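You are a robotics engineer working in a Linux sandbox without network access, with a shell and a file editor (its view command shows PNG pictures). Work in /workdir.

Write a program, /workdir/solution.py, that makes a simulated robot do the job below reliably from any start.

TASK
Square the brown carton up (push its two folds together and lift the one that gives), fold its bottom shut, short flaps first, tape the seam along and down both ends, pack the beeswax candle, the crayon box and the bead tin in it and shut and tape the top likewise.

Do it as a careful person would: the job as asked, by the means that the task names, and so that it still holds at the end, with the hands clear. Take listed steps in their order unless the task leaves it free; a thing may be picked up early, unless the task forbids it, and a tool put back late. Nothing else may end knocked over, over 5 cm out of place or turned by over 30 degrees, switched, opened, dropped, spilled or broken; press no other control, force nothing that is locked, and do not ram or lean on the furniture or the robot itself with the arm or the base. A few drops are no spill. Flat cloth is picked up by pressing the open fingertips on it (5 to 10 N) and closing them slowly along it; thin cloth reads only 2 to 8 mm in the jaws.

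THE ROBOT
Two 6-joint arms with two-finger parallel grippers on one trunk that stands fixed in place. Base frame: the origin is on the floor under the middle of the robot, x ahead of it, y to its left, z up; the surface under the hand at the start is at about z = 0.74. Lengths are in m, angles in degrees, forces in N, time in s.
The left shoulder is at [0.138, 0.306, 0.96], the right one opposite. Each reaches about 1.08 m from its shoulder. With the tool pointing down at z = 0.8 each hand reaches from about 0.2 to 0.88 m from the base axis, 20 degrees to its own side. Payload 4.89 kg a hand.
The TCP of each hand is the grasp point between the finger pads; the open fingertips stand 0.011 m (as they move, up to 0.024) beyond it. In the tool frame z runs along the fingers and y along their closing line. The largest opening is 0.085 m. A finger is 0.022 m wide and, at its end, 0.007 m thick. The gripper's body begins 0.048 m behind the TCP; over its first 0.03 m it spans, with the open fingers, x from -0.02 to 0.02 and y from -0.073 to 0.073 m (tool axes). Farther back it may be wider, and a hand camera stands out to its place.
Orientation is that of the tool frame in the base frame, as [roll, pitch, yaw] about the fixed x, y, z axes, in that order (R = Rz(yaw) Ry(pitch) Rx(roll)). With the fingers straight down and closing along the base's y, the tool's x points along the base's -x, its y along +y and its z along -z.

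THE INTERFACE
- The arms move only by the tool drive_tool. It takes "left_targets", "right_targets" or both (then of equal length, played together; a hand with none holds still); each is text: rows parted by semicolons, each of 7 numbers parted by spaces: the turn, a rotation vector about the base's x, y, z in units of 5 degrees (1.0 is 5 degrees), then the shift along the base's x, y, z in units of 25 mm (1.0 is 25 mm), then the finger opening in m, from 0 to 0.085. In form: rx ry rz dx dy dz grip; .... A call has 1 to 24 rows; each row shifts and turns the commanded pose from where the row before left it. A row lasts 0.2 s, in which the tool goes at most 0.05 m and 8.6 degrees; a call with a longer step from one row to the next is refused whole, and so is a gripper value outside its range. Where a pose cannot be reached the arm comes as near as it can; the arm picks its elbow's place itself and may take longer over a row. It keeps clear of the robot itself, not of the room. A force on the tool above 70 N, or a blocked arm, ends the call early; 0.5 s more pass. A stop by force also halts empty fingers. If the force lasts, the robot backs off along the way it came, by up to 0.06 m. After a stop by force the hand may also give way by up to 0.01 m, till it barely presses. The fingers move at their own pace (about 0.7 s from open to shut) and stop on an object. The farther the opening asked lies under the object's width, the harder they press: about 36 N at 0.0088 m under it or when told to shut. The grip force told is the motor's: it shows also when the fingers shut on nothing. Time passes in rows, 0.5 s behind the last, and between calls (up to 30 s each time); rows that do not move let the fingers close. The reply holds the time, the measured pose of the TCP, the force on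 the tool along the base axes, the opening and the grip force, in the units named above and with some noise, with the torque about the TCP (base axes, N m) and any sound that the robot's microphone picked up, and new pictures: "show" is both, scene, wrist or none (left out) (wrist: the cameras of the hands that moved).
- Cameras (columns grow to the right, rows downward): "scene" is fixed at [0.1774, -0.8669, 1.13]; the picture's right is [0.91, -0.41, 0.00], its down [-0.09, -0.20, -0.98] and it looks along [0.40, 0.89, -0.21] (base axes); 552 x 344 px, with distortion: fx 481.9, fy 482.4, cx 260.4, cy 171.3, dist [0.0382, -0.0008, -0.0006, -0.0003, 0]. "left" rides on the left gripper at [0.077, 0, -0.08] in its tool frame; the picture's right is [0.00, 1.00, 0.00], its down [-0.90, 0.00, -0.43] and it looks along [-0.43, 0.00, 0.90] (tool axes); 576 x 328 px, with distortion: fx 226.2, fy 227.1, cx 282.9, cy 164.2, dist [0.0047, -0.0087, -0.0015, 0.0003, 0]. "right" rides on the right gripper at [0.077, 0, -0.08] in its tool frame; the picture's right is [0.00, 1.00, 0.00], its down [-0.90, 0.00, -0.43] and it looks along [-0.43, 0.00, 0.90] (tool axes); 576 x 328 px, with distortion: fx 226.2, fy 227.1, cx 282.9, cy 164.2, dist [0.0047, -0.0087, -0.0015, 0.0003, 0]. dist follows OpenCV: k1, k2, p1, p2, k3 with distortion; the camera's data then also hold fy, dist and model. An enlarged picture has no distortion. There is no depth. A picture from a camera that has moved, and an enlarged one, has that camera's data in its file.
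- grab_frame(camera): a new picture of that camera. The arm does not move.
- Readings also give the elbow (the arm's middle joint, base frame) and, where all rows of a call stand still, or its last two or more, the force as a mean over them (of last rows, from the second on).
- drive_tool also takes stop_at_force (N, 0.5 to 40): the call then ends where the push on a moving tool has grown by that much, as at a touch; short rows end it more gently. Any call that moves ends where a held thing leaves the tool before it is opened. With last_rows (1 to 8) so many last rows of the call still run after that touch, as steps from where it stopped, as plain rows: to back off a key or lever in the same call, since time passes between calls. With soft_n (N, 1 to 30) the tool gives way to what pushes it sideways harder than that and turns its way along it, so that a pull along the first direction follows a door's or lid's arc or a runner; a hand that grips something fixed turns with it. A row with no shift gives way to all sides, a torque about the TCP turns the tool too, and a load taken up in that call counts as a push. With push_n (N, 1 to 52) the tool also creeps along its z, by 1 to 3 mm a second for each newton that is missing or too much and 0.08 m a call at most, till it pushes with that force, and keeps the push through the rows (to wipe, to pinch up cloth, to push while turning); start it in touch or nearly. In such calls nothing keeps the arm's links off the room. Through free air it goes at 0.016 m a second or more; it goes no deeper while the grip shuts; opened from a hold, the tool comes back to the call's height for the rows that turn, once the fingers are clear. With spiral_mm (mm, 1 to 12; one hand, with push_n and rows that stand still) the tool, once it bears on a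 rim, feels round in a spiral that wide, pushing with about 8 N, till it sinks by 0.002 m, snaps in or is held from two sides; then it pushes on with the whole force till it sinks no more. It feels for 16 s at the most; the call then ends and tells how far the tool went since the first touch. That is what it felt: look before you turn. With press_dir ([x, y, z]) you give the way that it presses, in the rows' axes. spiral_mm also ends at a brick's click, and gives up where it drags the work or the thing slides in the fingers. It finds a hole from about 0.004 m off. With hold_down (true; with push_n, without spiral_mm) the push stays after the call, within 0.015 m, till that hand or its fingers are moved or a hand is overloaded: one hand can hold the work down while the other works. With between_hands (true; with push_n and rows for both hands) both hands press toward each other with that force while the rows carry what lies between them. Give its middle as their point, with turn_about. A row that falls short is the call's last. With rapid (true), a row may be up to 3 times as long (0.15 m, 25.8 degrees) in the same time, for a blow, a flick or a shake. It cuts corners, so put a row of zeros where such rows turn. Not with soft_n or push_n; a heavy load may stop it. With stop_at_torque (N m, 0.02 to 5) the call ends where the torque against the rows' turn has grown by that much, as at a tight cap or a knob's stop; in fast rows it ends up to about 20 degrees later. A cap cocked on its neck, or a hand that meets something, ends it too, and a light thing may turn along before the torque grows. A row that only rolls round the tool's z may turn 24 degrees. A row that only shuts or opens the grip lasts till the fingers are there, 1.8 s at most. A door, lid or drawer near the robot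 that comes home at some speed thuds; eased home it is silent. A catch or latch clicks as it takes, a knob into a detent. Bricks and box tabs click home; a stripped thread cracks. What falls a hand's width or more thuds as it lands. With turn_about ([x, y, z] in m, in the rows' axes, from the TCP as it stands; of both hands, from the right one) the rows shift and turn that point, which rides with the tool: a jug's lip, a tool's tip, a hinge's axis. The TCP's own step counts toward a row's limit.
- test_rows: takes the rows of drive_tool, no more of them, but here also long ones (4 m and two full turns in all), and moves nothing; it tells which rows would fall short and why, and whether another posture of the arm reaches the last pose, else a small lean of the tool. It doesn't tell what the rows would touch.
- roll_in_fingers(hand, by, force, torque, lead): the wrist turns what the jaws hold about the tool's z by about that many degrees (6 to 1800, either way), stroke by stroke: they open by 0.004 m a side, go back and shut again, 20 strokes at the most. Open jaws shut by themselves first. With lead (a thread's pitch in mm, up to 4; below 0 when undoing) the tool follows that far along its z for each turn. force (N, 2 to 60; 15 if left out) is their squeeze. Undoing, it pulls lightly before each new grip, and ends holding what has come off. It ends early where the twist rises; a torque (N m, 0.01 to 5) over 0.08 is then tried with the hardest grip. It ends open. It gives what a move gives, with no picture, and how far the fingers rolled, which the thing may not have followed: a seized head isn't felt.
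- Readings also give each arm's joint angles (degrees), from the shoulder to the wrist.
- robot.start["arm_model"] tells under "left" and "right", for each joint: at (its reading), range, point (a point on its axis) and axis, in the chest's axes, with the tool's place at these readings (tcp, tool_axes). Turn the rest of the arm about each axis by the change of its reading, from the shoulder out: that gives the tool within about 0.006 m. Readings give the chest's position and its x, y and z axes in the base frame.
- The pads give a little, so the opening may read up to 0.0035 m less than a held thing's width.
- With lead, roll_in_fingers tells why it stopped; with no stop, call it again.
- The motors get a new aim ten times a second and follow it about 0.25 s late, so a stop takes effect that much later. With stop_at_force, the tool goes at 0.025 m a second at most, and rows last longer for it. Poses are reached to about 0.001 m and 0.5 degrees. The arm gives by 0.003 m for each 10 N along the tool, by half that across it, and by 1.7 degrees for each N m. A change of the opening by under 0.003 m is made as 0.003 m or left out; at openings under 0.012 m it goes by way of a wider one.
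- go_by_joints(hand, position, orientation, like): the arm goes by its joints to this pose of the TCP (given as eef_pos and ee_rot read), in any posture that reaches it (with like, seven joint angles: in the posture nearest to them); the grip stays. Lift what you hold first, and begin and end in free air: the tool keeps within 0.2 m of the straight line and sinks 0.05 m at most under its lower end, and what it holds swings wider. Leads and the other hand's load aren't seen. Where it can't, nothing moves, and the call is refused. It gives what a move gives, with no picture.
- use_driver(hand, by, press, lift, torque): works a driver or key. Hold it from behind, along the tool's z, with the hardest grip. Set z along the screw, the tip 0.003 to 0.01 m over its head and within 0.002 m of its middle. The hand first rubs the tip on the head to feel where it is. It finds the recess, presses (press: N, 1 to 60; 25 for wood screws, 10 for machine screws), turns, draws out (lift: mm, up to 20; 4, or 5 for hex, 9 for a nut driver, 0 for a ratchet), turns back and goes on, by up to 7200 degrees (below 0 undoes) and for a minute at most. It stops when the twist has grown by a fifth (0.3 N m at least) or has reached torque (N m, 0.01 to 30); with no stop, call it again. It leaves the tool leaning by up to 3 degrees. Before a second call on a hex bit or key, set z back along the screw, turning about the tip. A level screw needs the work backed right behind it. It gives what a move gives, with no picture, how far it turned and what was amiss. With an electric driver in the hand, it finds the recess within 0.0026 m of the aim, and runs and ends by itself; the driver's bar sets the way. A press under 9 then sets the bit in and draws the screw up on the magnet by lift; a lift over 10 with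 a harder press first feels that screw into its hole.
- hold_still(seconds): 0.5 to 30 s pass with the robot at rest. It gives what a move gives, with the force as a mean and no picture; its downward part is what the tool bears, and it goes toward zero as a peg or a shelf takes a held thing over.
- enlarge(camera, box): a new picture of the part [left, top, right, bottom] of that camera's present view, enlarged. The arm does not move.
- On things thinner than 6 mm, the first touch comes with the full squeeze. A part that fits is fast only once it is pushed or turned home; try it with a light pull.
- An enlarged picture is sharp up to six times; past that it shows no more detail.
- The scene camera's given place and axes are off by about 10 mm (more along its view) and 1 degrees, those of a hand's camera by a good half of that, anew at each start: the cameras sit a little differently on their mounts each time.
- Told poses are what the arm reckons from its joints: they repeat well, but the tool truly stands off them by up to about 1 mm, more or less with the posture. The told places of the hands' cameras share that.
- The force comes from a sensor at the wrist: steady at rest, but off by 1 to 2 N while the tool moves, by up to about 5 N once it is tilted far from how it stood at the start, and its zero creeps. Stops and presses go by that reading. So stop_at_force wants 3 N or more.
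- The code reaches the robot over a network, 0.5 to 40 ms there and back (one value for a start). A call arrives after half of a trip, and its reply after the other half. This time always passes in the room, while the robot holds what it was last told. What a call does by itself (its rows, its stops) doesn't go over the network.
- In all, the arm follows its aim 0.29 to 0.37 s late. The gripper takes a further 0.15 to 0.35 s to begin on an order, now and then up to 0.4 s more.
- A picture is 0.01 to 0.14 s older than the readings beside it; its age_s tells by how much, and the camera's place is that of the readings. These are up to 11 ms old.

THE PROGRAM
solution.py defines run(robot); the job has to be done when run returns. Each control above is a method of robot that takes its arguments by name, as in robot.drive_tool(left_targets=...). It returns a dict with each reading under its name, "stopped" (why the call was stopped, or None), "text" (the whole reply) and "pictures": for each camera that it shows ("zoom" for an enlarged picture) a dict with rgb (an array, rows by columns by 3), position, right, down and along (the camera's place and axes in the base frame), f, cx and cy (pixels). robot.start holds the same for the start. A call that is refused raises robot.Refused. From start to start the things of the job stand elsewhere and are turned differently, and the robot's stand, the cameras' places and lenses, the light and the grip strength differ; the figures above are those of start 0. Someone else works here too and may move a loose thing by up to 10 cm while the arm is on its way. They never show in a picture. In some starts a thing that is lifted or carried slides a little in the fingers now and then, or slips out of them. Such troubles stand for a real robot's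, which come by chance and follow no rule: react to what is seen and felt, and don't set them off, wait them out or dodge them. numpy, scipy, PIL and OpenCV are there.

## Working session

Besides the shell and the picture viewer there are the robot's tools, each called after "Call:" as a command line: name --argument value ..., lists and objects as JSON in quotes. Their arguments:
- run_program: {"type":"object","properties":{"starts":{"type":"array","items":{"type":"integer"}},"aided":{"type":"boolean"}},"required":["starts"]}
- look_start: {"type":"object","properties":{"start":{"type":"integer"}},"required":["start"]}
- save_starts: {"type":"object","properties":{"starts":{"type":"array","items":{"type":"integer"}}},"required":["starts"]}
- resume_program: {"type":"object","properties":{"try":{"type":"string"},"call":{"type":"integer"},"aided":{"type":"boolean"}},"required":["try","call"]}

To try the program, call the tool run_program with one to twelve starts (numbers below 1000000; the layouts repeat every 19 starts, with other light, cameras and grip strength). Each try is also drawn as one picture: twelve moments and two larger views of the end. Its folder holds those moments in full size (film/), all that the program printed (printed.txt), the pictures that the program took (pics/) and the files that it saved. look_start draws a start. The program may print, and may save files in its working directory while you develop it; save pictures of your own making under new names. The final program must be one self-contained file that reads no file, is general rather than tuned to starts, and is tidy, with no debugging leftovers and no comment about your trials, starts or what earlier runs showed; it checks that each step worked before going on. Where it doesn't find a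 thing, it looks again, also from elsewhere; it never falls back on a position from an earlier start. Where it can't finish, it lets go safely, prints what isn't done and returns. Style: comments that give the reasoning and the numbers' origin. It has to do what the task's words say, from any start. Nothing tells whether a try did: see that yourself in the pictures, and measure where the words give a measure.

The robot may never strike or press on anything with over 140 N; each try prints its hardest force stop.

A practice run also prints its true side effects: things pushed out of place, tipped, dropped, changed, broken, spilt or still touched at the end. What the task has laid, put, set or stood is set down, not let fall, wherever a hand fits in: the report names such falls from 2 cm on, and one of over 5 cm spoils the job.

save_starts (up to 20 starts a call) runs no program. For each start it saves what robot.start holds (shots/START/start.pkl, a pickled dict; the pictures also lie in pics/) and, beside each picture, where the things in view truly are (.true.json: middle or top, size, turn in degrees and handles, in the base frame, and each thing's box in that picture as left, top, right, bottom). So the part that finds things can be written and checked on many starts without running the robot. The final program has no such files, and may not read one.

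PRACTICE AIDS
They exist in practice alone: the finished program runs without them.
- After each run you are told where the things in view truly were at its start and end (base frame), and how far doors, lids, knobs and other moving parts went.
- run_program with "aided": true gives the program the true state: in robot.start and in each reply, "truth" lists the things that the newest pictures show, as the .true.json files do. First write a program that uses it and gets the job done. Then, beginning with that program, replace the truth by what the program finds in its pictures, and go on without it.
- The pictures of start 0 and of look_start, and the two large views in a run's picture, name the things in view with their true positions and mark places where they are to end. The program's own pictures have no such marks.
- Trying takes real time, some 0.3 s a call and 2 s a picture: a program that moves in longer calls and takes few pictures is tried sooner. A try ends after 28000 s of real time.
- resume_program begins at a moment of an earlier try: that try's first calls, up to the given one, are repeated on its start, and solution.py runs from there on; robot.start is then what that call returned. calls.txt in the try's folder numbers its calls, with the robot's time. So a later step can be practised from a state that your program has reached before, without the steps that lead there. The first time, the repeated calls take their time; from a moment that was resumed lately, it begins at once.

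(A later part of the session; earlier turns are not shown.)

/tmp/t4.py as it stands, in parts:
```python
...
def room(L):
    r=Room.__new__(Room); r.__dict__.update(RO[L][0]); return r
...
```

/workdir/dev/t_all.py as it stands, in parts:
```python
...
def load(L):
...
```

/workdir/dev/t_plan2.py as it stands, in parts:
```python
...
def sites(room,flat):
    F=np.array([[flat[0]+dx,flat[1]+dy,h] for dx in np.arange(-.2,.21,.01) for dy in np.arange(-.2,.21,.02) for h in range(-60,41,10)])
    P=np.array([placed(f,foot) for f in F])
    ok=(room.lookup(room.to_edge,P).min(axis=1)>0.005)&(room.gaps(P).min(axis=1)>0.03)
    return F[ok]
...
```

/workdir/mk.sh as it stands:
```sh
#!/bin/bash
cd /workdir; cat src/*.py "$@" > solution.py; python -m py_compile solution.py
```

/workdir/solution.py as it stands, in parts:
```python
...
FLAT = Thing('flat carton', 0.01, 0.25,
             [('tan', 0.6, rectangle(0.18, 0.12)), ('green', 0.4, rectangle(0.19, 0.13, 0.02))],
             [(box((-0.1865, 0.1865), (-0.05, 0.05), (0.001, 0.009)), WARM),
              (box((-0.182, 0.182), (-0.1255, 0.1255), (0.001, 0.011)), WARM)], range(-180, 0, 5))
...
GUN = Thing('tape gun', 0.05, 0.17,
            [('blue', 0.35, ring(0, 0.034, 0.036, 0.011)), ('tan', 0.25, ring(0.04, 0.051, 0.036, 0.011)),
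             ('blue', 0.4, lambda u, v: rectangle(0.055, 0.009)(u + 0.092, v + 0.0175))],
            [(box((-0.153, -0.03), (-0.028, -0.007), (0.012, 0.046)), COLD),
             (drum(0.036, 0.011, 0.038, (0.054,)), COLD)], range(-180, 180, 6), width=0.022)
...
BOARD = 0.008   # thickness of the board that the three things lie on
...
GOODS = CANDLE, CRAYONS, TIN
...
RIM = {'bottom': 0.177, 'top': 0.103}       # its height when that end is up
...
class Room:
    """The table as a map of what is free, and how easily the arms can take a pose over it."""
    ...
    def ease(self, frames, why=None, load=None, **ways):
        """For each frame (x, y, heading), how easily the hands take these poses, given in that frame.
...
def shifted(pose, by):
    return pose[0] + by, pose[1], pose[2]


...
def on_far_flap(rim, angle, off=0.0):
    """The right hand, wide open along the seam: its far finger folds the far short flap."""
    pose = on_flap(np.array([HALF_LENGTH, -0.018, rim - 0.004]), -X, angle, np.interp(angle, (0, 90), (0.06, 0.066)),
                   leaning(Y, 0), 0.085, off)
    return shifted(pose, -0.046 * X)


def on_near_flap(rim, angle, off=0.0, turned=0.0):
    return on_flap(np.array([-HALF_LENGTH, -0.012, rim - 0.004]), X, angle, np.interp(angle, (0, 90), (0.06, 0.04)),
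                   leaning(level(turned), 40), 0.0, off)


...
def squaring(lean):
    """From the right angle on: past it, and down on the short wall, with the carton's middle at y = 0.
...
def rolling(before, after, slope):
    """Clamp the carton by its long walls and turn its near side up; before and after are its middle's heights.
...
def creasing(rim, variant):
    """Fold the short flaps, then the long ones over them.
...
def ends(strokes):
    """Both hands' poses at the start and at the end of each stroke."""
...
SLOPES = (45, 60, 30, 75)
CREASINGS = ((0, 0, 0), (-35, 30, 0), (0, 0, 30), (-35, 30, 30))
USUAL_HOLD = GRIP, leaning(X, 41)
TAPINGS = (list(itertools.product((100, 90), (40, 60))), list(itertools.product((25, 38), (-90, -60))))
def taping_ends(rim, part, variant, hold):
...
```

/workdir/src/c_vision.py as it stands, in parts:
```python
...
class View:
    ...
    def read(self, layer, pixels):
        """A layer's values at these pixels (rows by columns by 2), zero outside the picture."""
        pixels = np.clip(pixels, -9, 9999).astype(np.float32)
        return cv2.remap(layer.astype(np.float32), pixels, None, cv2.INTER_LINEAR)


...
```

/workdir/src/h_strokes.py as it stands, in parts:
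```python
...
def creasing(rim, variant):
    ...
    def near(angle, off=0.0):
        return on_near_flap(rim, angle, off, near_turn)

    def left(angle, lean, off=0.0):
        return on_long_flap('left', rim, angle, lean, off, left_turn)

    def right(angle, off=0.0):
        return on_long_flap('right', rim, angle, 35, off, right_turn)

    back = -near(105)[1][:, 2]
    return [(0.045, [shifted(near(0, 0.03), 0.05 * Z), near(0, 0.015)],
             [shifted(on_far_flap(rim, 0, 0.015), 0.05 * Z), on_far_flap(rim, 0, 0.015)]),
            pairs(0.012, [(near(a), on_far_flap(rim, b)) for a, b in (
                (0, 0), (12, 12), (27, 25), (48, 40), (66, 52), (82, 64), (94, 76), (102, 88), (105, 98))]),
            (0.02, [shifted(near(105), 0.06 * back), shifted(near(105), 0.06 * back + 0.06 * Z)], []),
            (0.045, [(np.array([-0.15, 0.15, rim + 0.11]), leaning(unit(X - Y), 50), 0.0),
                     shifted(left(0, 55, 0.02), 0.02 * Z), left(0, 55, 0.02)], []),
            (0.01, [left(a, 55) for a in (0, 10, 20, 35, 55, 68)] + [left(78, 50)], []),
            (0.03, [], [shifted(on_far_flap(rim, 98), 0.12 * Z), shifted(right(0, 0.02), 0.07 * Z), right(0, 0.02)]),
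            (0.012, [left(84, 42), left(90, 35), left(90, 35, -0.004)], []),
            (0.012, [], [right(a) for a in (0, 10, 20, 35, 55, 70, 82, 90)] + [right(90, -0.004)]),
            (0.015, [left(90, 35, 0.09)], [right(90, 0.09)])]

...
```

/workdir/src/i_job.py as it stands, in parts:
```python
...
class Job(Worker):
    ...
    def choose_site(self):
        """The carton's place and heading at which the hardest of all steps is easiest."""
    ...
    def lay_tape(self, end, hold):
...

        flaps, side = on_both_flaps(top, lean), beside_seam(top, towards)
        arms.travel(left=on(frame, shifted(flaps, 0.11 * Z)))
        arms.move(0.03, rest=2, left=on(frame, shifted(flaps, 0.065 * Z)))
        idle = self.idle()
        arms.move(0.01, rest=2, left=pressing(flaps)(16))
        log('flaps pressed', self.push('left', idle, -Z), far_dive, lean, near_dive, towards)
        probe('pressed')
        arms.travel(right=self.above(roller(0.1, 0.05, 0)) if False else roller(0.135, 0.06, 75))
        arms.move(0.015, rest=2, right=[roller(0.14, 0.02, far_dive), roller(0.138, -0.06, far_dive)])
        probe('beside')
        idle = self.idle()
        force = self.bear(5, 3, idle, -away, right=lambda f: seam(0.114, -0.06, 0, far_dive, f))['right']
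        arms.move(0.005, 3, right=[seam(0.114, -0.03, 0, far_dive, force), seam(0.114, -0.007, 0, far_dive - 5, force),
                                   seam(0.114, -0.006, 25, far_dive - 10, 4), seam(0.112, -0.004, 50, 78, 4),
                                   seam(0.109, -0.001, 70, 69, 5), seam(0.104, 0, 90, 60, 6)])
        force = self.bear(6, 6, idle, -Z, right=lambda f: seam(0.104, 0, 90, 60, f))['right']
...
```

```bash
cd /workdir && cat dev/hook.py && cat /tmp/t5.py; cat dev/t_all.py; ls dev; nproc; free -g
```

```text
# ---- development hooks
import pickle,time,traceback,zlib,base64,os
np.set_printoptions(precision=4,suppress=True,linewidth=250)
LOG=open('log.txt','w')
def say(*a): print(*a,file=LOG,flush=True)
STATE=None; FIRST=0
class Spy:
    def __init__(s,robot): s.r=robot; s.start=robot.start; s.Refused=robot.Refused; s.pics=[]; s.truth={}; s.n=FIRST; s.t=0; s.new={}; s.note(robot.start,'start')
    def note(s,r,name):
        t=r.get('truth')
        if t:
            if isinstance(t,dict): t=t.get('things',t)
            for k in t: s.truth[k['name']]=k; s.new[k['name']]=k
        for c,p in r.get('pictures',{}).items():
            s.pics.append(dict(p,cam=c,n=s.n,tag=name,truth={k['name']:k for k in t or []},reading={k:v for k,v in r.items() if 'eef' in k or 'ee_rot' in k}))
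        s.t=r.get('time_s',s.t)
        for l in r['text'].split('\n'):
            if l.startswith('heard') or 'out of reach' in l: say('   ',s.n,l[:200])
        if r.get('stopped'): say('   ',s.n,r['stopped'][:100])
    def __getattr__(s,name):
        def f(**kw):
            r=getattr(s.r,name)(**kw); s.n+=1; s.note(r,name); return r
        return f
    def state(s,job):
        d={k:v for k,v in job.__dict__.items() if k not in('arms','eyes','room')}; d['places']={t.name:p for t,p in job.places.items()}
        return dict(job=d,room=job.room.__dict__ if hasattr(job,'room') else None,cams={h:(c.error,c.gains) for h,c in job.eyes.cameras.items()},aim=job.arms.aim)
    def dump(s,job): pickle.dump(dict(s.state(job),pics=s.pics,truth=s.truth),open('survey.pkl','wb'))
def carton_truth(T):
    o=''
    for k,v in sorted(T.items()):
        if 'now' in v and 'carton' in k: o+=f"{k[13:].replace(' flap','').replace(' bottom','B').replace(' top','T').replace(' wall','W')}={v['now']:.0f} "
    c=T.get('brown carton')
    if c: o+=f"c={c['centre']} yaw={c['yaw']} tilt={c.get('tilt')}"
    return o
def fmt(x):
    if isinstance(x,dict): return {k:fmt(v) for k,v in x.items()}
    if isinstance(x,(list,tuple)): return [fmt(v) for v in x]
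    if isinstance(x,np.ndarray): return np.round(x.astype(float),4).tolist()
    return round(float(x),4) if isinstance(x,(float,np.floating)) else x
def log(*a):
    say(f'[{SPY.n} t={SPY.t:.0f}]',*map(fmt,a))
    if SPY.new and a[0] in('carton','flat'): say('      true:',carton_truth(SPY.new)); SPY.new={}
    if a[0].startswith('STEP'):
        st=SPY.state(JOB)
        if st['room']: st['room']={k:v for k,v in st['room'].items()}
        open(f'state_{SPY.n}.pkz','wb').write(zlib.compress(pickle.dumps(st)))
def tr(tag='',cams='scene'):
    SPY.new={}
    for c in cams.split(): SPY.grab_frame(camera=c)
    say(f'   [{SPY.n}] {tag} true:',carton_truth(SPY.new))
def rep(tag=''):
    a=JOB.arms; o=f'[{SPY.n} t={SPY.t:.0f}] {tag}'
    f=lambda a,n=1:','.join('%.*f'%(n,x) for x in a)
    for h in HANDS:
        p,R=a.pose(h); o+=f' |{h[0]} p={f(p,4)} e={f((p-a.aim[h][0])*1000)} a={apart(a.pose(h),a.aim[h])[1]:.1f} F={f(a.force(h))} w={a.width(h)*1000:.1f}'
    say(o)
def restore(st):
    job=Job.__new__(Job); job.arms=Arms(SPY); job.eyes=Eyes.__new__(Eyes); job.eyes.robot,job.eyes.arms,job.eyes.cameras=SPY,job.arms,{}
    for h,(e,g) in st['cams'].items():
        c=job.eyes.cameras[h]=Camera.__new__(Camera); c.error,c.gains,c.features,c.pairs=e,g,[],[]
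    job.room=Room.__new__(Room); job.room.__dict__.update(st['room']); job.__dict__.update(st['job']); job.places={t:job.places[t.name] for t in (FLAT,GUN,*GOODS)}
    for h in HANDS: job.arms.aim[h]=st['aim'][h] if 'aim' in st and apart(st['aim'][h],job.arms.pose(h))[0]<0.008 else (*job.arms.pose(h),min(0.085,round(job.arms.width(h),3)))
    return job
def run(robot):
    global SPY,JOB
    SPY=Spy(robot); JOB=restore(pickle.loads(zlib.decompress(base64.b64decode(STATE)))) if STATE else Job(SPY)
    try: main(JOB)
    except Exception: say(traceback.format_exc()[-1500:]); print(traceback.format_exc()[-200:])
    finally: SPY.dump(JOB)
def gun_in_hand():
    t=SPY.new.get('blue tape gun')
    if not t: return ''
    p,R=JOB.arms.pose('right'); T=USUAL_HOLD[1]@R.T; c=T@(np.array(t['centre'])-p)+GRIP; h=T@(np.array(t['handles'][0])-p)+GRIP
    return 'gun c=%s handle=%s roller_z=%.1f'%(np.round(c*1000,1),np.round(h*1000,1),1000*(c[2]+(c[2]-h[2])*1.5))
def probe(tag,hand=None):
    tr(tag,hand or 'scene'); say('      ',gun_in_hand() if not hand else {k:(v['centre'],v.get('tilt')) for k,v in SPY.new.items() if 'candle' in k or 'tin' in k or 'crayon' in k}); rep()
BEGIN=None; END=None
def main(job):
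    steps=job.steps(); names=[n for n,_ in steps]
    for name,step in steps[names.index(BEGIN) if BEGIN else 0:]:
        if name==END: break
        if name!='look': log('STEP',name)
        step()
import sys,os; os.chdir('/tmp'); sys.path.insert(0,'/workdir')
import solution as S
from solution import *
RO=pickle.load(open('/workdir/dev/rooms.pkl','rb')); sites=pickle.load(open('/workdir/dev/sites.pkl','rb'))
S.log=lambda *a:print(*map(fmt,a))
for L in (8,13,2):
    j=Job.__new__(Job); j.room=Room.__new__(Room); j.room.__dict__.update(RO[L][0]); T=RO[L][1]
    j.places={t:T[t.name] for t in (FLAT,GUN)}; j.places.update({t:np.r_[T[t.name],BOARD] for t in GOODS})
    j.site=j.carton=j.choose_site(); j.place_for_flat(j.places[FLAT]+[0,0,90])
    j.room.free=np.uint8(j.room.to_things>0)
    for s in GUN_BODY: j.room.draw(j.room.free,placed(j.places[GUN],(s[:,None]+drum(0,0,0.03,(0,))).reshape(-1,3)),1)
    j.room.mark_gun(None); t=time.time(); print(j.place_for_gun()-j.places[GUN],time.time()-t); j.room.mark_gun(j.places[GUN])
    j.park=lambda *a:0; j.take=lambda *a:False
    for t in GOODS: print(t.name,j.packing_hands(t),j.grasps(t,(SLOTS[t][1],),SLOTS[t][2]),j.grasps(t,(20,30,40,48),0)); j.bring_near(t)
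import sys,pickle,glob,time
exec(''.join(open('src/'+f).read() for f in ('a_geom.py','b_arm.py','c_vision.py','d_things.py')))
np.set_printoptions(precision=1,suppress=True,linewidth=170)
from PIL import Image
FILES={}
for f in sorted(glob.glob('runs/033_*/survey.pkl')+glob.glob('runs/03[45]_*/survey.pkl')):
    FILES[int(f.split('start')[1].split('/')[0])%19]=f
def load(L):
    import os
    D=pickle.load(open(FILES[L],'rb')); cams={}; V=[]
    for c in D['pics']:
        cam=cams.get(c['cam']) or Camera(c); cams[c['cam']]=cam
        v=View(c,cam); v.tag=c['tag']; v.hand=c['cam']; V.append(v)
    f=f'/tmp/cal{L}.pkl'
    if os.path.exists(f):
        for k,e in pickle.load(open(f,'rb')).items(): cams[k].error=e
    else:
        for v in V: v.camera.calibrate(v)
        pickle.dump({k:c.error for k,c in cams.items()},open(f,'wb'))
    return D,V,cams
def topview(V,h=0,x=(0.1,1.25),y=(-0.9,0.8),s=0.003):
    xx,yy=np.meshgrid(np.arange(x[1],x[0],-s),np.arange(y[1],y[0],-s),indexing='ij')
    cells=np.dstack([xx,yy,np.full_like(xx,TABLE+h)]); tot=1e-3; acc=0
    for v in V:
        px=v.project(cells); w=v.read(v.free,px)*(0.4/np.linalg.norm(cells-v.pose()[0],axis=2))**6
        acc=acc+w[...,None]*v.read(v.rgb*150/v.light,px); tot=tot+w
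    return np.uint8(np.clip(acc/tot[...,None],0,255))
if __name__=='__main__':
    for L in sorted(FILES):
        D,V,cams=load(L)
        m=topview(V).copy()
        for xv in (0.4,0.6,0.8,1.0): m[int((1.25-xv)/.003),::4]=(255,255,0)
        for yv in (-0.4,0,0.4): m[::4,int((0.8-yv)/.003)]=(255,255,0)
        Image.fromarray(m).save(f'/tmp/L{L:02d}.png')
        print(L,[np.r_[c.error[:3]*1000,np.degrees(c.error[3:])*10] for c in cams.values()])
_state.py
ba.py
e1.py
e10.py
e11.py
e12.py
e13.py
e14.py
e15.py
e16.py
e17.py
e18.py
e19.py
e2.py
e20.py
e21.py
e22.py
e3.py
e4.py
e5.py
e6.py
e7.py
e8.py
e9.py
hook.py
k1.py
kin.py
lib0.py
lib1.py
plans.py
rooms.pkl
sites.pkl
t_all.py
t_plan.py
t_plan2.py
t_plan3.py
t_plan4.py
t_room.py
t_site.py
t_start.py
t_vis.py
vis.py
2
               total        used        free      shared  buff/cache   available
Mem:               3           0           3           0           0           3
Swap:              0           0           0
```

```bash
cd /workdir && sed -i 's/arms.travel(right=self.above(roller(0.1, 0.05, 0)) if False else roller(0.135, 0.06, 75))/arms.travel(right=roller(0.135, 0.06, 75))/' src/i_job.py && ./mk.sh dev/hook.py && cat > /tmp/t6.py <<'E'
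import sys,os; os.chdir('/tmp'); sys.path.insert(0,'/workdir')
import solution as S
from solution import *
RO=pickle.load(open('/workdir/dev/rooms.pkl','rb')); sites=pickle.load(open('/workdir/dev/sites.pkl','rb'))
S.log=lambda *a:print(*map(fmt,a))
for L in map(int,sys.argv[1:]):
    j=Job.__new__(Job); j.room=Room.__new__(Room); j.room.__dict__.update(RO[L][0]); T=RO[L][1]
    j.places={t:T[t.name] for t in (FLAT,GUN)}; j.places.update({t:np.r_[T[t.name],BOARD] for t in GOODS})
    j.site=j.choose_site(); print(sites[L])
    for site in (j.site,np.array(sites[L][0] if np.ndim(sites[L][0]) else sites[L])[:3]):
        steps = {f'tape {e} {part}':[taping_ends(rim, part, v, USUAL_HOLD) for v in variants] for e,rim in RIM.items() for part, variants in enumerate(TAPINGS)}
        steps.update({f'roll {heights}':[ends(rolling(*heights, slope)) for slope in SLOPES] for heights in ((0.1135, 0.0555), (0.12, 0.12))})
        steps['sq']=[ends(squaring(lean)) for lean in (0, 30)]
        steps.update({f'crease {e}':[ends(creasing(rim, variant)) for variant in CREASINGS] for e,rim in RIM.items()})
        print('site',site)
        for n,vs in steps.items():
            o=[]
            for w in vs:
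                why={}; e=j.room.ease(site,why,**w)[0]; k=min(why,key=lambda k:why[k].min()); o.append(f'{e:.1f}({k}#{why[k].argmin()})')
            print('  ',n,*o)
E
python /tmp/t6.py 8
```

```text
site ease -0.8271 10 [0.6751, -0.344, 0.0]
[ 0.6551 -0.344   0.    ]
site [ 0.6751 -0.344   0.    ]
   tape bottom 0 -2.9(arms#0) -3.6(arms#0) 1.9(arms#0) 1.2(arms#0)
   tape bottom 1 0.1(right itself#2) 0.1(right itself#2) 1.7(right reach#0) 1.7(right reach#0)
   tape top 0 0.2(arms#0) 1.1(arms#0) 2.0(right reach#2) 2.0(right reach#2)
   tape top 1 -1.5(right itself#2) -1.5(right itself#2) 0.7(right reach#2) 0.7(right reach#2)
   roll (0.1135, 0.0555) -2.2(right things#5) 0.0(right things#5) -4.3(right things#5) -0.3(left table#2)
   roll (0.12, 0.12) -0.3(right things#5) 0.9(right reach#2) -2.4(right things#5) 0.2(left table#2)
   sq -1.8(left reach#3) 2.6(right table#2)
   crease bottom -1.1(arms#0) -0.9(arms#3) -1.1(arms#0) -0.9(arms#3)
   crease top -1.0(arms#3) -0.9(arms#3) -1.0(arms#3) -0.9(arms#3)
site [ 0.6551 -0.344   0.    ]
   tape bottom 0 -1.5(arms#0) -2.5(arms#0) 1.7(arms#0) 1.4(arms#0)
   tape bottom 1 -0.9(right itself#2) -0.9(right itself#2) 1.7(right reach#2) 1.7(right reach#2)
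   tape top 0 0.3(arms#0) 2.0(right reach#2) 2.0(right reach#2) 2.0(right reach#2)
   tape top 1 -2.9(right itself#2) -2.9(right itself#2) 0.6(right reach#2) 0.6(right reach#2)
   roll (0.1135, 0.0555) -1.3(right things#5) 0.9(right things#5) -3.4(right things#5) -0.3(left table#2)
   roll (0.12, 0.12) 0.6(right things#5) 0.9(right reach#2) -1.5(right things#5) 0.1(left table#2)
   sq -1.4(left reach#3) 2.6(right table#2)
   crease bottom -1.4(arms#0) -0.9(arms#3) -1.4(arms#0) -0.9(arms#3)
   crease top -0.9(arms#3) -0.9(arms#3) -0.9(arms#3) -0.9(arms#3)
```

```bash
cd /workdir && cat > /tmp/t7.py <<'E'
import sys,os; os.chdir('/tmp'); sys.path.insert(0,'/workdir')
import solution as S
from solution import *
RO=pickle.load(open('/workdir/dev/rooms.pkl','rb')); sites=pickle.load(open('/workdir/dev/sites.pkl','rb'))
for L in sorted(RO):
    room=Room.__new__(Room); room.__dict__.update(RO[L][0]); site=sites[L]
    o=[]
    for d in ((-0.039,0,0.106),(-0.06,0,0.03),(-0.06,0.03,0.03),(-0.05,0.03,0.1),(-0.03,0.04,0.1)):
        best=[]
        for rim in RIM.values():
            b=[]
            for v in CREASINGS[:2]:
                why={}; e=room.ease(site,why,left=[shifted(on_near_flap(rim,105,0,v[0]),np.array(d))],right=[on_far_flap(rim,98)])[0]; b.append((e,min(why,key=lambda k:why[k].min())))
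            best.append(max(b))
        o.append('%.1f %s'%min(best))
    print(L,site,o)
E
python /tmp/t7.py
```

```text
0 [0.645  0.0905 0.    ] ['1.8 arms', '3.7 left reach', '3.3 left reach', '3.0 left reach', '3.2 left reach']
1 [0.5963 0.1226 0.    ] ['2.3 arms', '2.5 left reach', '2.1 left reach', '2.6 left reach', '2.5 arms']
2 [  0.6332   0.0647 -10.    ] ['2.8 arms', '3.2 left reach', '2.8 left reach', '3.4 left reach', '3.3 left reach']
3 [0.5914 0.099  0.    ] ['2.1 arms', '2.9 left reach', '2.4 left reach', '2.9 arms', '2.4 arms']
4 [0.6386 0.0573 0.    ] ['1.6 arms', '4.2 left reach', '3.7 left reach', '3.3 left reach', '3.5 left reach']
5 [  0.6485   0.0351 -10.    ] ['2.5 arms', '3.9 left reach', '3.5 left reach', '3.6 left reach', '3.9 left reach']
6 [0.5545 0.1503 0.    ] ['1.6 arms', '1.6 left reach', '1.1 left reach', '1.7 left reach', '1.8 left reach']
7 [0.5958 0.0842 0.    ] ['2.0 arms', '3.2 left reach', '2.7 left reach', '2.7 arms', '2.5 left reach']
8 [ 0.6551 -0.344   0.    ] ['-0.9 arms', '3.0 arms', '3.6 arms', '0.5 arms', '0.0 arms']
9 [0.6794 0.056  0.    ] ['1.5 arms', '3.7 right reach', '3.7 right reach', '3.5 arms', '3.4 arms']
10 [0.6246 0.062  0.    ] ['1.7 arms', '3.9 left reach', '3.4 left reach', '3.0 left reach', '3.2 left reach']
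11 [  0.5952   0.0964 -10.    ] ['2.5 left reach', '2.2 left reach', '1.8 left reach', '2.4 left reach', '2.6 left reach']
12 [0.544  0.0527 0.    ] ['2.0 arms', '3.2 left reach', '2.6 left reach', '2.7 arms', '2.3 arms']
13 [ 0.7371 -0.1093  0.    ] ['0.1 arms', '3.8 arms', '4.2 right reach', '2.1 arms', '1.9 arms']
14 [0.6326 0.0797 0.    ] ['1.8 arms', '3.7 left reach', '3.2 left reach', '2.9 left reach', '3.1 left reach']
15 [  0.5925   0.0906 -10.    ] ['2.5 left reach', '2.2 left reach', '1.8 left reach', '2.4 left reach', '2.7 left reach']
16 [0.5664 0.1693 0.    ] ['1.6 arms', '1.4 left reach', '0.9 left reach', '1.6 left reach', '1.7 left reach']
17 [0.6295 0.1175 0.    ] ['2.1 arms', '3.1 left reach', '2.6 left reach', '2.8 arms', '2.7 left reach']
18 [  0.6388   0.105  -10.    ] ['3.1 arms', '2.7 left reach', '2.3 left reach', '2.9 left reach', '3.2 left reach']
```

```bash
cd /workdir && python - <<'E'
import re
s=open('src/h_strokes.py').read()
s=s.replace("    back = -near(105)[1][:, 2]\n","")
s=s.replace("(0.02, [shifted(near(105), 0.06 * back), shifted(near(105), 0.06 * back + 0.06 * Z)], []),","(0.02, [shifted(near(105), by) for by in ([-0.015, 0, 0.022], [-0.065, 0, 0.035])], []),")
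open('src/h_strokes.py','w').write(s)
E
./mk.sh dev/hook.py && python /tmp/t6.py 8 13 | grep -v '^  '
```

```text
site ease 0.6113 10 [0.6551, -0.344, 0.0]
[ 0.6551 -0.344   0.    ]
site [ 0.6551 -0.344   0.    ]
site [ 0.6551 -0.344   0.    ]
site ease 1.2492 47 [0.7371, -0.1093, 0.0]
[ 0.7371 -0.1093  0.    ]
site [ 0.7371 -0.1093  0.    ]
site [ 0.7371 -0.1093  0.    ]
```

Call:
run_program --starts '[19,21,25,27,32,34]' --aided true

```text
start 19: the program ran to its end; ended at 77 s after 42 calls; force stops 0; side effects: none; picture: runs/039_start19/film.png
truly, at the start (base frame, m): brown carton middle [0.681, 0.166, 0.742], turned -95.0 degrees; beeswax candle middle [0.693, 0.388, 0.765], turned -3.0 degrees; brown carton inside top [0.636, 0.169, 0.818], turned -95.0 degrees; crayon box middle [0.697, 0.475, 0.763], turned -3.0 degrees; bead tin middle [0.701, 0.563, 0.763], turned -3.0 degrees; brown carton back bottom flap middle [0.58, 0.024, 0.751], turned to 0.0 degrees (shut 90.0, open 0.0); brown carton right bottom flap middle [0.581, -0.012, 0.744], turned to -0.0 degrees (shut 90.0, open 0.0); brown carton back wall middle [0.668, 0.016, 0.751], turned to 178.0 degrees (shut 90.0, open 0.0); brown carton right wall middle [0.666, -0.019, 0.744], turned to 2.0 degrees (shut 90.0, open 0.0); red project board middle [0.697, 0.475, 0.744], turned -3.0 degrees; brown carton right top flap middle [0.75, -0.026, 0.744], turned to -0.0 degrees (shut 90.0, open 0.0); brown carton back top flap middle [0.757, 0.009, 0.751], turned to 0.0 degrees (shut 90.0, open 0.0); blue tape gun middle [0.707, -0.202, 0.769], turned -1.0 degrees; brown carton front bottom flap middle [0.592, 0.173, 0.742], turned to 0.0 degrees (shut 90.0, open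 0.0); brown carton left bottom flap middle [0.599, 0.208, 0.748], turned to 0.0 degrees (shut 90.0, open 0.0); brown carton left wall middle [0.684, 0.201, 0.748], turned to 2.0 degrees (shut 90.0, open 0.0)
truly, at the end (base frame, m): brown carton middle [0.609, 0.166, 0.742], turned -120.0 degrees; beeswax candle middle [0.693, 0.388, 0.765], turned -3.0 degrees; brown carton inside top [0.57, 0.188, 0.819], turned -120.0 degrees; crayon box middle [0.697, 0.475, 0.763], turned -3.0 degrees; bead tin middle [0.701, 0.563, 0.763], turned -3.0 degrees; brown carton back top flap middle [0.633, 0.032, 0.854], turned to 0.2 degrees (shut 90.0, open 0.0); brown carton back wall middle [0.557, 0.077, 0.854], turned to 133.5 degrees (shut 90.0, open 0.0); brown carton back bottom flap middle [0.48, 0.122, 0.854], turned to 0.1 degrees (shut 90.0, open 0.0); brown carton left bottom flap middle [0.566, 0.26, 0.799], turned to 0.2 degrees (shut 90.0, open 0.0); brown carton right top flap middle [0.6, -0.017, 0.797], turned to 1.2 degrees (shut 90.0, open 0.0); brown carton right wall middle [0.526, 0.025, 0.797], turned to 46.5 degrees (shut 90.0, open 0.0); brown carton left wall middle [0.639, 0.217, 0.799], turned to 46.5 degrees (shut 90.0, open 0.0); brown carton right bottom flap middle [0.453, 0.069, 0.797], turned to 1.2 degrees (shut 90.0, open 0.0)
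truly, parts that move: brown carton back bottom flap turns from 90 (shut) to 0 (open) degrees: 0 at the start, 0 to 0.1 on the way, 0.1 at the end; brown carton right bottom flap turns from 90 (shut) to 0 (open) degrees: -0 at the start, -0 to 1.2 on the way, 1.2 at the end; brown carton back wall turns from 90 (shut) to 0 (open) degrees: 178 at the start, 45 to 178 on the way, 133.5 at the end; brown carton right wall turns from 90 (shut) to 0 (open) degrees: 2 at the start, 2 to 135.1 on the way, 46.5 at the end; brown carton right top flap turns from 90 (shut) to 0 (open) degrees: -0 at the start, -0 to 1.4 on the way, 1.2 at the end; brown carton back top flap turns from 90 (shut) to 0 (open) degrees: 0 at the start, 0 to 0.2 on the way, 0.2 at the end; brown carton front bottom flap turns from 90 (shut) to 0 (open) degrees: 0 at the start, -0.1 to 0 on the way, -0.1 at the end; brown carton left bottom flap turns from 90 (shut) to 0 (open) degrees: 0 at the start, 0 to 0.2 on the way, 0.2 at the end
   ~~~~~~~~~~~~~~~~^^^^^^^^^^^^^^^
  File "solution.py", line 1222, in find_carton
    raise Failed('the carton does not stand as it should')
<run_path>.Failed: the carton does not stand as it should

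start 21: the program ran to its end; ended at 159 s after 90 calls; force stops 0; side effects: none; picture: runs/039_start21/film.png
truly, at the start (base frame, m): brown carton middle [0.644, 0.095, 0.742], turned -68.0 degrees; beeswax candle middle [0.725, 0.379, 0.765], turned 108.0 degrees; brown carton inside top [0.603, 0.078, 0.818], turned -68.0 degrees; crayon box middle [0.641, 0.352, 0.763], turned 108.0 degrees; bead tin middle [0.557, 0.324, 0.763], turned 108.0 degrees; red project board middle [0.641, 0.352, 0.744], turned 108.0 degrees; brown carton back bottom flap middle [0.619, -0.078, 0.751], turned to 0.0 degrees (shut 90.0, open 0.0); brown carton right bottom flap middle [0.636, -0.109, 0.744], turned to -0.0 degrees (shut 90.0, open 0.0); brown carton front bottom flap middle [0.562, 0.061, 0.742], turned to 0.0 degrees (shut 90.0, open 0.0); brown carton back wall middle [0.701, -0.044, 0.751], turned to 178.0 degrees (shut 90.0, open 0.0); brown carton left bottom flap middle [0.552, 0.095, 0.748], turned to 0.0 degrees (shut 90.0, open 0.0); blue tape gun middle [0.654, -0.254, 0.769], turned 0.0 degrees; brown carton left wall middle [0.631, 0.127, 0.748], turned to 2.0 degrees (shut 90.0, open 0.0); brown carton back top flap middle [0.784, -0.01, 0.751], turned to 0.0 degrees (shut 90.0, open 0.0); brown carton left top flap middle [0.71, 0.16, 0.748], turned to 0.0 degrees (shut 90.0, open 0.0); brown carton front top flap middle [0.727, 0.129, 0.742], turned to 0.0 degrees (shut 90.0, open 0.0)
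truly, at the end (base frame, m): brown carton middle [0.61, 0.123, 0.866], turned 170.0 degrees; crayon box middle [0.641, 0.352, 0.763], turned 108.0 degrees; bead tin middle [0.557, 0.324, 0.763], turned 108.0 degrees; brown carton front bottom flap middle [0.605, 0.094, 0.942], turned to 49.3 degrees (shut 90.0, open 0.0); brown carton right bottom flap middle [0.521, 0.059, 0.914], turned to 88.4 degrees (shut 90.0, open 0.0); brown carton back bottom flap middle [0.583, -0.002, 0.945], turned to 43.9 degrees (shut 90.0, open 0.0); brown carton left bottom flap middle [0.667, 0.036, 0.914], turned to 88.6 degrees (shut 90.0, open 0.0); brown carton right wall middle [0.484, 0.066, 0.866], turned to 87.7 degrees (shut 90.0, open 0.0); pink t-shirt middle [0.811, -0.457, 0.772], its own corners (two of the hem, then the upper outer ends) [[0.709, -0.484, 0.742], [0.798, -0.499, 0.741], [0.883, -0.529, 0.743], [0.773, -0.364, 0.741]], the middle of its top edge [0.907, -0.424, 0.749], 23% lying open; blue tape gun middle [0.605, -0.338, 0.767], turned 48.0 degrees; brown carton back wall middle [0.578, -0.028, 0.866], turned to 92.3 degrees (shut 90.0, open 0.0); brown carton left wall middle [0.704, 0.029, 0.866], turned to 87.7 degrees (shut 90.0, open 0.0)
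truly, parts that move: brown carton back bottom flap turns from 90 (shut) to 0 (open) degrees: 0 at the start, 0 to 90 on the way, 43.9 at the end; brown carton right bottom flap turns from 90 (shut) to 0 (open) degrees: -0 at the start, -0 to 99.6 on the way, 88.4 at the end; brown carton front bottom flap turns from 90 (shut) to 0 (open) degrees: 0 at the start, 0 to 90 on the way, 49.3 at the end; brown carton back wall turns from 90 (shut) to 0 (open) degrees: 178 at the start, 45 to 178 on the way, 92.3 at the end; brown carton left bottom flap turns from 90 (shut) to 0 (open) degrees: 0 at the start, 0 to 97.5 on the way, 88.6 at the end; brown carton left wall turns from 90 (shut) to 0 (open) degrees: 2 at the start, 2 to 135.1 on the way, 87.7 at the end; brown carton back top flap turns from 90 (shut) to 0 (open) degrees: 0 at the start, 0 to 5.5 on the way, 0.9 at the end; brown carton left top flap turns from 90 (shut) to 0 (open) degrees: 0 at the start, 0 to 0 on the way, 0 at the end
               ~~~~~~~~~~~~~~~~^^^^^^^^^^^^^^^^^^^^
  File "solution.py", line 679, in locate
    raise Failed(f'the {thing.name} is not to be seen')
<run_path>.Failed: the tape gun is not to be seen

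start 25: the program ran to its end; ended at 385 s after 199 calls; force stops 0; side effects: parcel left top is still touched; parcel right top is still touched; picture: runs/039_start25/film.png
truly, at the start (base frame, m): brown carton middle [0.537, 0.183, 0.742], turned -69.0 degrees; beeswax candle middle [0.616, 0.494, 0.765], turned 119.0 degrees; brown carton inside top [0.496, 0.166, 0.818], turned -69.0 degrees; crayon box middle [0.539, 0.451, 0.763], turned 119.0 degrees; bead tin middle [0.462, 0.408, 0.763], turned 119.0 degrees; brown carton back bottom flap middle [0.509, 0.011, 0.751], turned to 0.0 degrees (shut 90.0, open 0.0); brown carton right bottom flap middle [0.526, -0.021, 0.744], turned to -0.0 degrees (shut 90.0, open 0.0); brown carton back wall middle [0.592, 0.043, 0.751], turned to 178.0 degrees (shut 90.0, open 0.0); brown carton front bottom flap middle [0.455, 0.15, 0.742], turned to 0.0 degrees (shut 90.0, open 0.0); brown carton left bottom flap middle [0.445, 0.185, 0.748], turned to 0.0 degrees (shut 90.0, open 0.0); brown carton right wall middle [0.605, 0.01, 0.744], turned to 2.0 degrees (shut 90.0, open 0.0); brown carton left wall middle [0.525, 0.215, 0.748], turned to 2.0 degrees (shut 90.0, open 0.0); brown carton back top flap middle [0.675, 0.075, 0.751], turned to 0.0 degrees (shut 90.0, open 0.0); brown carton right top flap middle [0.684, 0.041, 0.744], turned to -0.0 degrees (shut 90.0, open 0.0); brown carton front top flap middle [0.62, 0.215, 0.742], turned to 0.0 degrees (shut 90.0, open 0.0); red project board middle [0.539, 0.451, 0.744], turned 119.0 degrees
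truly, at the end (base frame, m): brown carton middle [0.548, 0.228, 0.792], turned -1.0 degrees; beeswax candle middle [0.625, 0.147, 0.765], turned -150.0 degrees; crayon box middle [0.486, 0.152, 0.762], turned 0.0 degrees; bead tin middle [0.561, 0.152, 0.76], turned -138.0 degrees; brown carton back top flap middle [0.55, 0.075, 0.881], turned to 1.2 degrees (shut 90.0, open 0.0); brown carton right top flap middle [0.623, 0.15, 0.835], turned to 96.1 degrees (shut 90.0, open 0.0); brown carton back wall middle [0.55, 0.075, 0.792], turned to 91.6 degrees (shut 90.0, open 0.0); brown carton left top flap middle [0.475, 0.153, 0.836], turned to 95.3 degrees (shut 90.0, open 0.0); brown carton front top flap middle [0.548, 0.228, 0.881], turned to 1.0 degrees (shut 90.0, open 0.0); brown carton back bottom flap middle [0.551, 0.113, 0.742], turned to 90.0 degrees (shut 90.0, open 0.0); brown carton right wall middle [0.661, 0.15, 0.792], turned to 88.4 degrees (shut 90.0, open 0.0); brown carton right bottom flap middle [0.623, 0.15, 0.745], turned to 89.7 degrees (shut 90.0, open 0.0); brown carton left bottom flap middle [0.475, 0.153, 0.745], turned to 89.7 degrees (shut 90.0, open 0.0); brown carton left wall middle [0.437, 0.153, 0.792], turned to 88.4 degrees (shut 90.0, open 0.0); leaflet middle [0.846, 0.117, 0.873], turned -84.0 degrees; red project board middle [0.539, 0.451, 0.744], turned 119.0 degrees
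truly, parts that move: brown carton back bottom flap turns from 90 (shut) to 0 (open) degrees: 0 at the start, -0.7 to 90.3 on the way, 90 at the end; brown carton right bottom flap turns from 90 (shut) to 0 (open) degrees: -0 at the start, -0 to 99.8 on the way, 89.7 at the end; brown carton back wall turns from 90 (shut) to 0 (open) degrees: 178 at the start, 45 to 178 on the way, 91.6 at the end; brown carton front bottom flap turns from 90 (shut) to 0 (open) degrees: 0 at the start, 0 to 90.3 on the way, 90 at the end; brown carton left bottom flap turns from 90 (shut) to 0 (open) degrees: 0 at the start, 0 to 96.5 on the way, 89.7 at the end; brown carton right wall turns from 90 (shut) to 0 (open) degrees: 2 at the start, 2 to 135.1 on the way, 88.4 at the end; brown carton left wall turns from 90 (shut) to 0 (open) degrees: 2 at the start, 2 to 135.1 on the way, 88.4 at the end; brown carton back top flap turns from 90 (shut) to 0 (open) degrees: 0 at the start, -0.1 to 4.9 on the way, 1.2 at the end
 for _, row in rows], named)
  File "solution.py", line 241, in drive
    raise OutOfReach(f'the {short[0]} hand does not reach its goal')
<run_path>.OutOfReach: the left hand does not reach its goal

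start 27: the program ran to its end; ended at 101 s after 54 calls; force stops 0; side effects: none; picture: runs/039_start27/film.png
truly, at the start (base frame, m): brown carton middle [0.628, -0.371, 0.742], turned -134.0 degrees; beeswax candle middle [0.846, -0.241, 0.765], turned -34.0 degrees; brown carton inside top [0.596, -0.34, 0.818], turned -134.0 degrees; crayon box middle [0.895, -0.168, 0.763], turned -34.0 degrees; bead tin middle [0.944, -0.094, 0.763], turned -34.0 degrees; blue tape gun middle [0.432, -0.628, 0.769], turned -48.0 degrees; brown carton back wall middle [0.524, -0.478, 0.751], turned to 178.0 degrees (shut 90.0, open 0.0); brown carton back top flap middle [0.588, -0.54, 0.751], turned to 0.0 degrees (shut 90.0, open 0.0); brown carton right bottom flap middle [0.438, -0.444, 0.744], turned to -0.0 degrees (shut 90.0, open 0.0); brown carton back bottom flap middle [0.46, -0.416, 0.751], turned to 0.0 degrees (shut 90.0, open 0.0); brown carton left bottom flap middle [0.592, -0.286, 0.748], turned to 0.0 degrees (shut 90.0, open 0.0); brown carton front top flap middle [0.692, -0.432, 0.742], turned to 0.0 degrees (shut 90.0, open 0.0); brown carton front bottom flap middle [0.564, -0.309, 0.742], turned to 0.0 degrees (shut 90.0, open 0.0); brown carton left wall middle [0.653, -0.345, 0.748], turned to 2.0 degrees (shut 90.0, open 0.0); brown carton left top flap middle [0.714, -0.405, 0.748], turned to 0.0 degrees (shut 90.0, open 0.0); leaflet middle [0.852, -0.637, 0.873], turned -129.0 degrees
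truly, at the end (base frame, m): brown carton middle [0.653, -0.267, 0.866], turned -179.0 degrees; beeswax candle middle [0.845, -0.236, 0.765], turned -35.0 degrees; brown carton inside top [0.654, -0.344, 0.911], turned -179.0 degrees; crayon box middle [0.895, -0.164, 0.763], turned -35.0 degrees; bead tin middle [0.945, -0.091, 0.763], turned -35.0 degrees; brown carton left bottom flap middle [0.764, -0.343, 0.951], turned to 0.3 degrees (shut 90.0, open 0.0); brown carton right bottom flap middle [0.54, -0.345, 0.951], turned to 0.1 degrees (shut 90.0, open 0.0); brown carton back bottom flap middle [0.651, -0.421, 0.955], turned to 0.0 degrees (shut 90.0, open 0.0); brown carton front bottom flap middle [0.653, -0.267, 0.955], turned to 0.1 degrees (shut 90.0, open 0.0); brown carton left wall middle [0.764, -0.343, 0.866], turned to 88.3 degrees (shut 90.0, open 0.0); brown carton right wall middle [0.54, -0.345, 0.866], turned to 88.3 degrees (shut 90.0, open 0.0); brown carton back wall middle [0.651, -0.421, 0.866], turned to 91.7 degrees (shut 90.0, open 0.0); brown carton left top flap middle [0.764, -0.343, 0.782], turned to 0.0 degrees (shut 90.0, open 0.0); brown carton right top flap middle [0.54, -0.345, 0.782], turned to 0.0 degrees (shut 90.0, open 0.0); brown carton back top flap middle [0.651, -0.421, 0.778], turned to -0.0 degrees (shut 90.0, open 0.0); brown carton front top flap middle [0.653, -0.267, 0.778], turned to 0.6 degrees (shut 90.0, open 0.0)
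truly, parts that move: brown carton back wall turns from 90 (shut) to 0 (open) degrees: 178 at the start, 45 to 178 on the way, 91.7 at the end; brown carton back top flap turns from 90 (shut) to 0 (open) degrees: 0 at the start, 0 to 0 on the way, -0 at the end; brown carton right bottom flap turns from 90 (shut) to 0 (open) degrees: -0 at the start, -0 to 0.1 on the way, 0.1 at the end; brown carton back bottom flap turns from 90 (shut) to 0 (open) degrees: 0 at the start, 0 to 0 on the way, 0 at the end; brown carton left bottom flap turns from 90 (shut) to 0 (open) degrees: 0 at the start, 0 to 0.3 on the way, 0.3 at the end; brown carton front top flap turns from 90 (shut) to 0 (open) degrees: 0 at the start, -0.1 to 0.6 on the way, 0.6 at the end; brown carton front bottom flap turns from 90 (shut) to 0 (open) degrees: 0 at the start, 0 to 0.1 on the way, 0.1 at the end; brown carton left wall turns from 90 (shut) to 0 (open) degrees: 2 at the start, 2 to 135.1 on the way, 88.3 at the end
for _, row in rows], named)
  File "solution.py", line 241, in drive
    raise OutOfReach(f'the {short[0]} hand does not reach its goal')
<run_path>.OutOfReach: the right hand does not reach its goal

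start 32: the program ran to its end; ended at 477 s after 250 calls; force stops 0; side effects: crayon box was let fall 3 cm into its place; picture: runs/039_start32/film.png
truly, at the start (base frame, m): beeswax candle middle [1.005, 0.036, 0.765], turned -9.0 degrees; brown carton inside top [0.753, -0.064, 0.818], turned -124.0 degrees; crayon box middle [1.018, 0.123, 0.763], turned -9.0 degrees; bead tin middle [1.031, 0.21, 0.763], turned -9.0 degrees; brown carton back bottom flap middle [0.633, -0.164, 0.751], turned to 0.0 degrees (shut 90.0, open 0.0); brown carton right bottom flap middle [0.617, -0.196, 0.744], turned to -0.0 degrees (shut 90.0, open 0.0); blue tape gun middle [0.545, -0.357, 0.769], turned -46.0 degrees; brown carton back wall middle [0.707, -0.213, 0.751], turned to 178.0 degrees (shut 90.0, open 0.0); brown carton back top flap middle [0.781, -0.262, 0.751], turned to 0.0 degrees (shut 90.0, open 0.0); brown carton front bottom flap middle [0.716, -0.039, 0.742], turned to 0.0 degrees (shut 90.0, open 0.0); brown carton left bottom flap middle [0.739, -0.012, 0.748], turned to 0.0 degrees (shut 90.0, open 0.0); brown carton left wall middle [0.809, -0.059, 0.748], turned to 2.0 degrees (shut 90.0, open 0.0); brown carton front top flap middle [0.864, -0.138, 0.742], turned to 0.0 degrees (shut 90.0, open 0.0); brown carton left top flap middle [0.88, -0.106, 0.748], turned to 0.0 degrees (shut 90.0, open 0.0)
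truly, at the end (base frame, m): brown carton middle [0.735, -0.034, 0.792], turned -1.0 degrees; beeswax candle middle [0.813, -0.113, 0.765], turned -32.0 degrees; crayon box middle [0.817, 0.085, 0.755], turned -65.0 degrees; bead tin middle [1.031, 0.21, 0.763], turned -9.0 degrees; brown carton front top flap middle [0.735, -0.035, 0.881], turned to 0.8 degrees (shut 90.0, open 0.0); brown carton right top flap middle [0.849, -0.113, 0.877], turned to 0.0 degrees (shut 90.0, open 0.0); brown carton right wall middle [0.849, -0.114, 0.792], turned to 87.4 degrees (shut 90.0, open 0.0); brown carton front bottom flap middle [0.734, -0.072, 0.742], turned to 90.1 degrees (shut 90.0, open 0.0); red project board middle [1.018, 0.123, 0.744], turned -9.0 degrees; brown carton left top flap middle [0.625, -0.109, 0.877], turned to 0.0 degrees (shut 90.0, open 0.0); brown carton back top flap middle [0.738, -0.187, 0.881], turned to 1.1 degrees (shut 90.0, open 0.0); brown carton left wall middle [0.625, -0.109, 0.792], turned to 87.4 degrees (shut 90.0, open 0.0); brown carton back wall middle [0.738, -0.188, 0.793], turned to 92.6 degrees (shut 90.0, open 0.0); pink t-shirt middle [0.533, -0.614, 0.772], its own corners (two of the hem, then the upper outer ends) [[0.442, -0.561, 0.742], [0.495, -0.634, 0.741], [0.533, -0.716, 0.743], [0.572, -0.521, 0.741]], the middle of its top edge [0.625, -0.658, 0.749], 23% lying open; blue tape gun middle [0.546, -0.358, 0.769], turned -46.0 degrees
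truly, parts that move: brown carton back bottom flap turns from 90 (shut) to 0 (open) degrees: 0 at the start, 0 to 90.3 on the way, 89.9 at the end; brown carton right bottom flap turns from 90 (shut) to 0 (open) degrees: -0 at the start, -0 to 97.4 on the way, 89.7 at the end; brown carton back wall turns from 90 (shut) to 0 (open) degrees: 178 at the start, 45 to 178 on the way, 92.6 at the end; brown carton back top flap turns from 90 (shut) to 0 (open) degrees: 0 at the start, 0 to 3.4 on the way, 1.1 at the end; brown carton front bottom flap turns from 90 (shut) to 0 (open) degrees: 0 at the start, 0 to 90.3 on the way, 90.1 at the end; brown carton left bottom flap turns from 90 (shut) to 0 (open) degrees: 0 at the start, 0 to 96.4 on the way, 89.7 at the end; brown carton left wall turns from 90 (shut) to 0 (open) degrees: 2 at the start, 2 to 135.1 on the way, 87.4 at the end; brown carton front top flap turns from 90 (shut) to 0 (open) degrees: 0 at the start, -0.2 to 2.6 on the way, 0.8 at the end
f.pack_one(thing)
    ~~~~~~~~~~~~~^^^^^^^
  File "solution.py", line 1452, in pack_one
    raise Failed(f'the {thing.name} could not be packed')
<run_path>.Failed: the crayon box could not be packed

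start 34: the program ran to its end; ended at 122 s after 60 calls; force stops 1, the hardest at 85 N; side effects: parcel left bottom is still touched; parcel right bottom is still touched; parcel front bottom is still touched; picture: runs/039_start34/film.png
truly, at the start (base frame, m): brown carton middle [0.606, 0.086, 0.742], turned -85.0 degrees; beeswax candle middle [0.538, 0.277, 0.765], turned 0.0 degrees; brown carton inside top [0.562, 0.082, 0.819], turned -85.0 degrees; crayon box middle [0.537, 0.365, 0.763], turned 0.0 degrees; bead tin middle [0.537, 0.453, 0.763], turned 0.0 degrees; brown carton back bottom flap middle [0.53, -0.071, 0.751], turned to 0.0 degrees (shut 90.0, open 0.0); brown carton front bottom flap middle [0.518, 0.079, 0.742], turned to -0.0 degrees (shut 90.0, open 0.0); brown carton back wall middle [0.619, -0.063, 0.751], turned to 178.0 degrees (shut 90.0, open 0.0); brown carton left bottom flap middle [0.519, 0.114, 0.748], turned to 0.0 degrees (shut 90.0, open 0.0); brown carton left wall middle [0.603, 0.121, 0.748], turned to 2.0 degrees (shut 90.0, open 0.0); red project board middle [0.537, 0.365, 0.744], turned 0.0 degrees; brown carton right bottom flap middle [0.537, -0.105, 0.744], turned to -0.0 degrees (shut 90.0, open 0.0); brown carton back top flap middle [0.707, -0.056, 0.751], turned to 0.0 degrees (shut 90.0, open 0.0); brown carton front top flap middle [0.695, 0.094, 0.742], turned to -0.0 degrees (shut 90.0, open 0.0); brown carton left top flap middle [0.688, 0.128, 0.748], turned to 0.0 degrees (shut 90.0, open 0.0); blue tape gun middle [0.605, -0.23, 0.769], turned -13.0 degrees
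truly, at the end (base frame, m): brown carton middle [0.602, 0.149, 0.863], turned -170.0 degrees; beeswax candle middle [0.538, 0.277, 0.765], turned 0.0 degrees; brown carton inside top [0.615, 0.074, 0.908], turned -170.0 degrees; crayon box middle [0.537, 0.365, 0.763], turned 0.0 degrees; bead tin middle [0.537, 0.453, 0.763], turned 0.0 degrees; brown carton front bottom flap middle [0.6, 0.159, 0.95], turned to -13.2 degrees (shut 90.0, open 0.0); brown carton left bottom flap middle [0.683, 0.088, 0.915], turned to 82.6 degrees (shut 90.0, open 0.0); brown carton right bottom flap middle [0.538, 0.059, 0.916], turned to 81.2 degrees (shut 90.0, open 0.0); brown carton back bottom flap middle [0.621, -0.012, 0.953], turned to -14.9 degrees (shut 90.0, open 0.0); brown carton back wall middle [0.62, -0.004, 0.865], turned to 93.4 degrees (shut 90.0, open 0.0); brown carton left wall middle [0.721, 0.091, 0.864], turned to 86.6 degrees (shut 90.0, open 0.0); brown carton right wall middle [0.501, 0.053, 0.864], turned to 86.6 degrees (shut 90.0, open 0.0); brown carton back top flap middle [0.619, 0.004, 0.777], turned to 13.9 degrees (shut 90.0, open 0.0); brown carton front top flap middle [0.6, 0.161, 0.776], turned to -20.4 degrees (shut 90.0, open 0.0); brown carton left top flap middle [0.721, 0.09, 0.779], turned to 1.0 degrees (shut 90.0, open 0.0); brown carton right top flap middle [0.501, 0.052, 0.779], turned to -0.1 degrees (shut 90.0, open 0.0)
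truly, parts that move: brown carton back bottom flap turns from 90 (shut) to 0 (open) degrees: 0 at the start, -32.2 to 0 on the way, -14.9 at the end; brown carton front bottom flap turns from 90 (shut) to 0 (open) degrees: -0 at the start, -35.4 to 0.1 on the way, -13.2 at the end; brown carton back wall turns from 90 (shut) to 0 (open) degrees: 178 at the start, 45 to 178 on the way, 93.4 at the end; brown carton left bottom flap turns from 90 (shut) to 0 (open) degrees: 0 at the start, 0 to 82.6 on the way, 82.6 at the end; brown carton left wall turns from 90 (shut) to 0 (open) degrees: 2 at the start, 2 to 135.1 on the way, 86.6 at the end; brown carton right bottom flap turns from 90 (shut) to 0 (open) degrees: -0 at the start, -0 to 81.3 on the way, 81.2 at the end; brown carton back top flap turns from 90 (shut) to 0 (open) degrees: 0 at the start, -0.2 to 13.9 on the way, 13.9 at the end; brown carton front top flap turns from 90 (shut) to 0 (open) degrees: -0 at the start, -20.5 to 2.4 on the way, -20.4 at the end
aise Failed(stopped)
<run_path>.Failed: stopped in row 9 (left hand): the force on the tool passed its limit at 85 N (the readings are from after the stop); the commanded pose is now the measured one
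```

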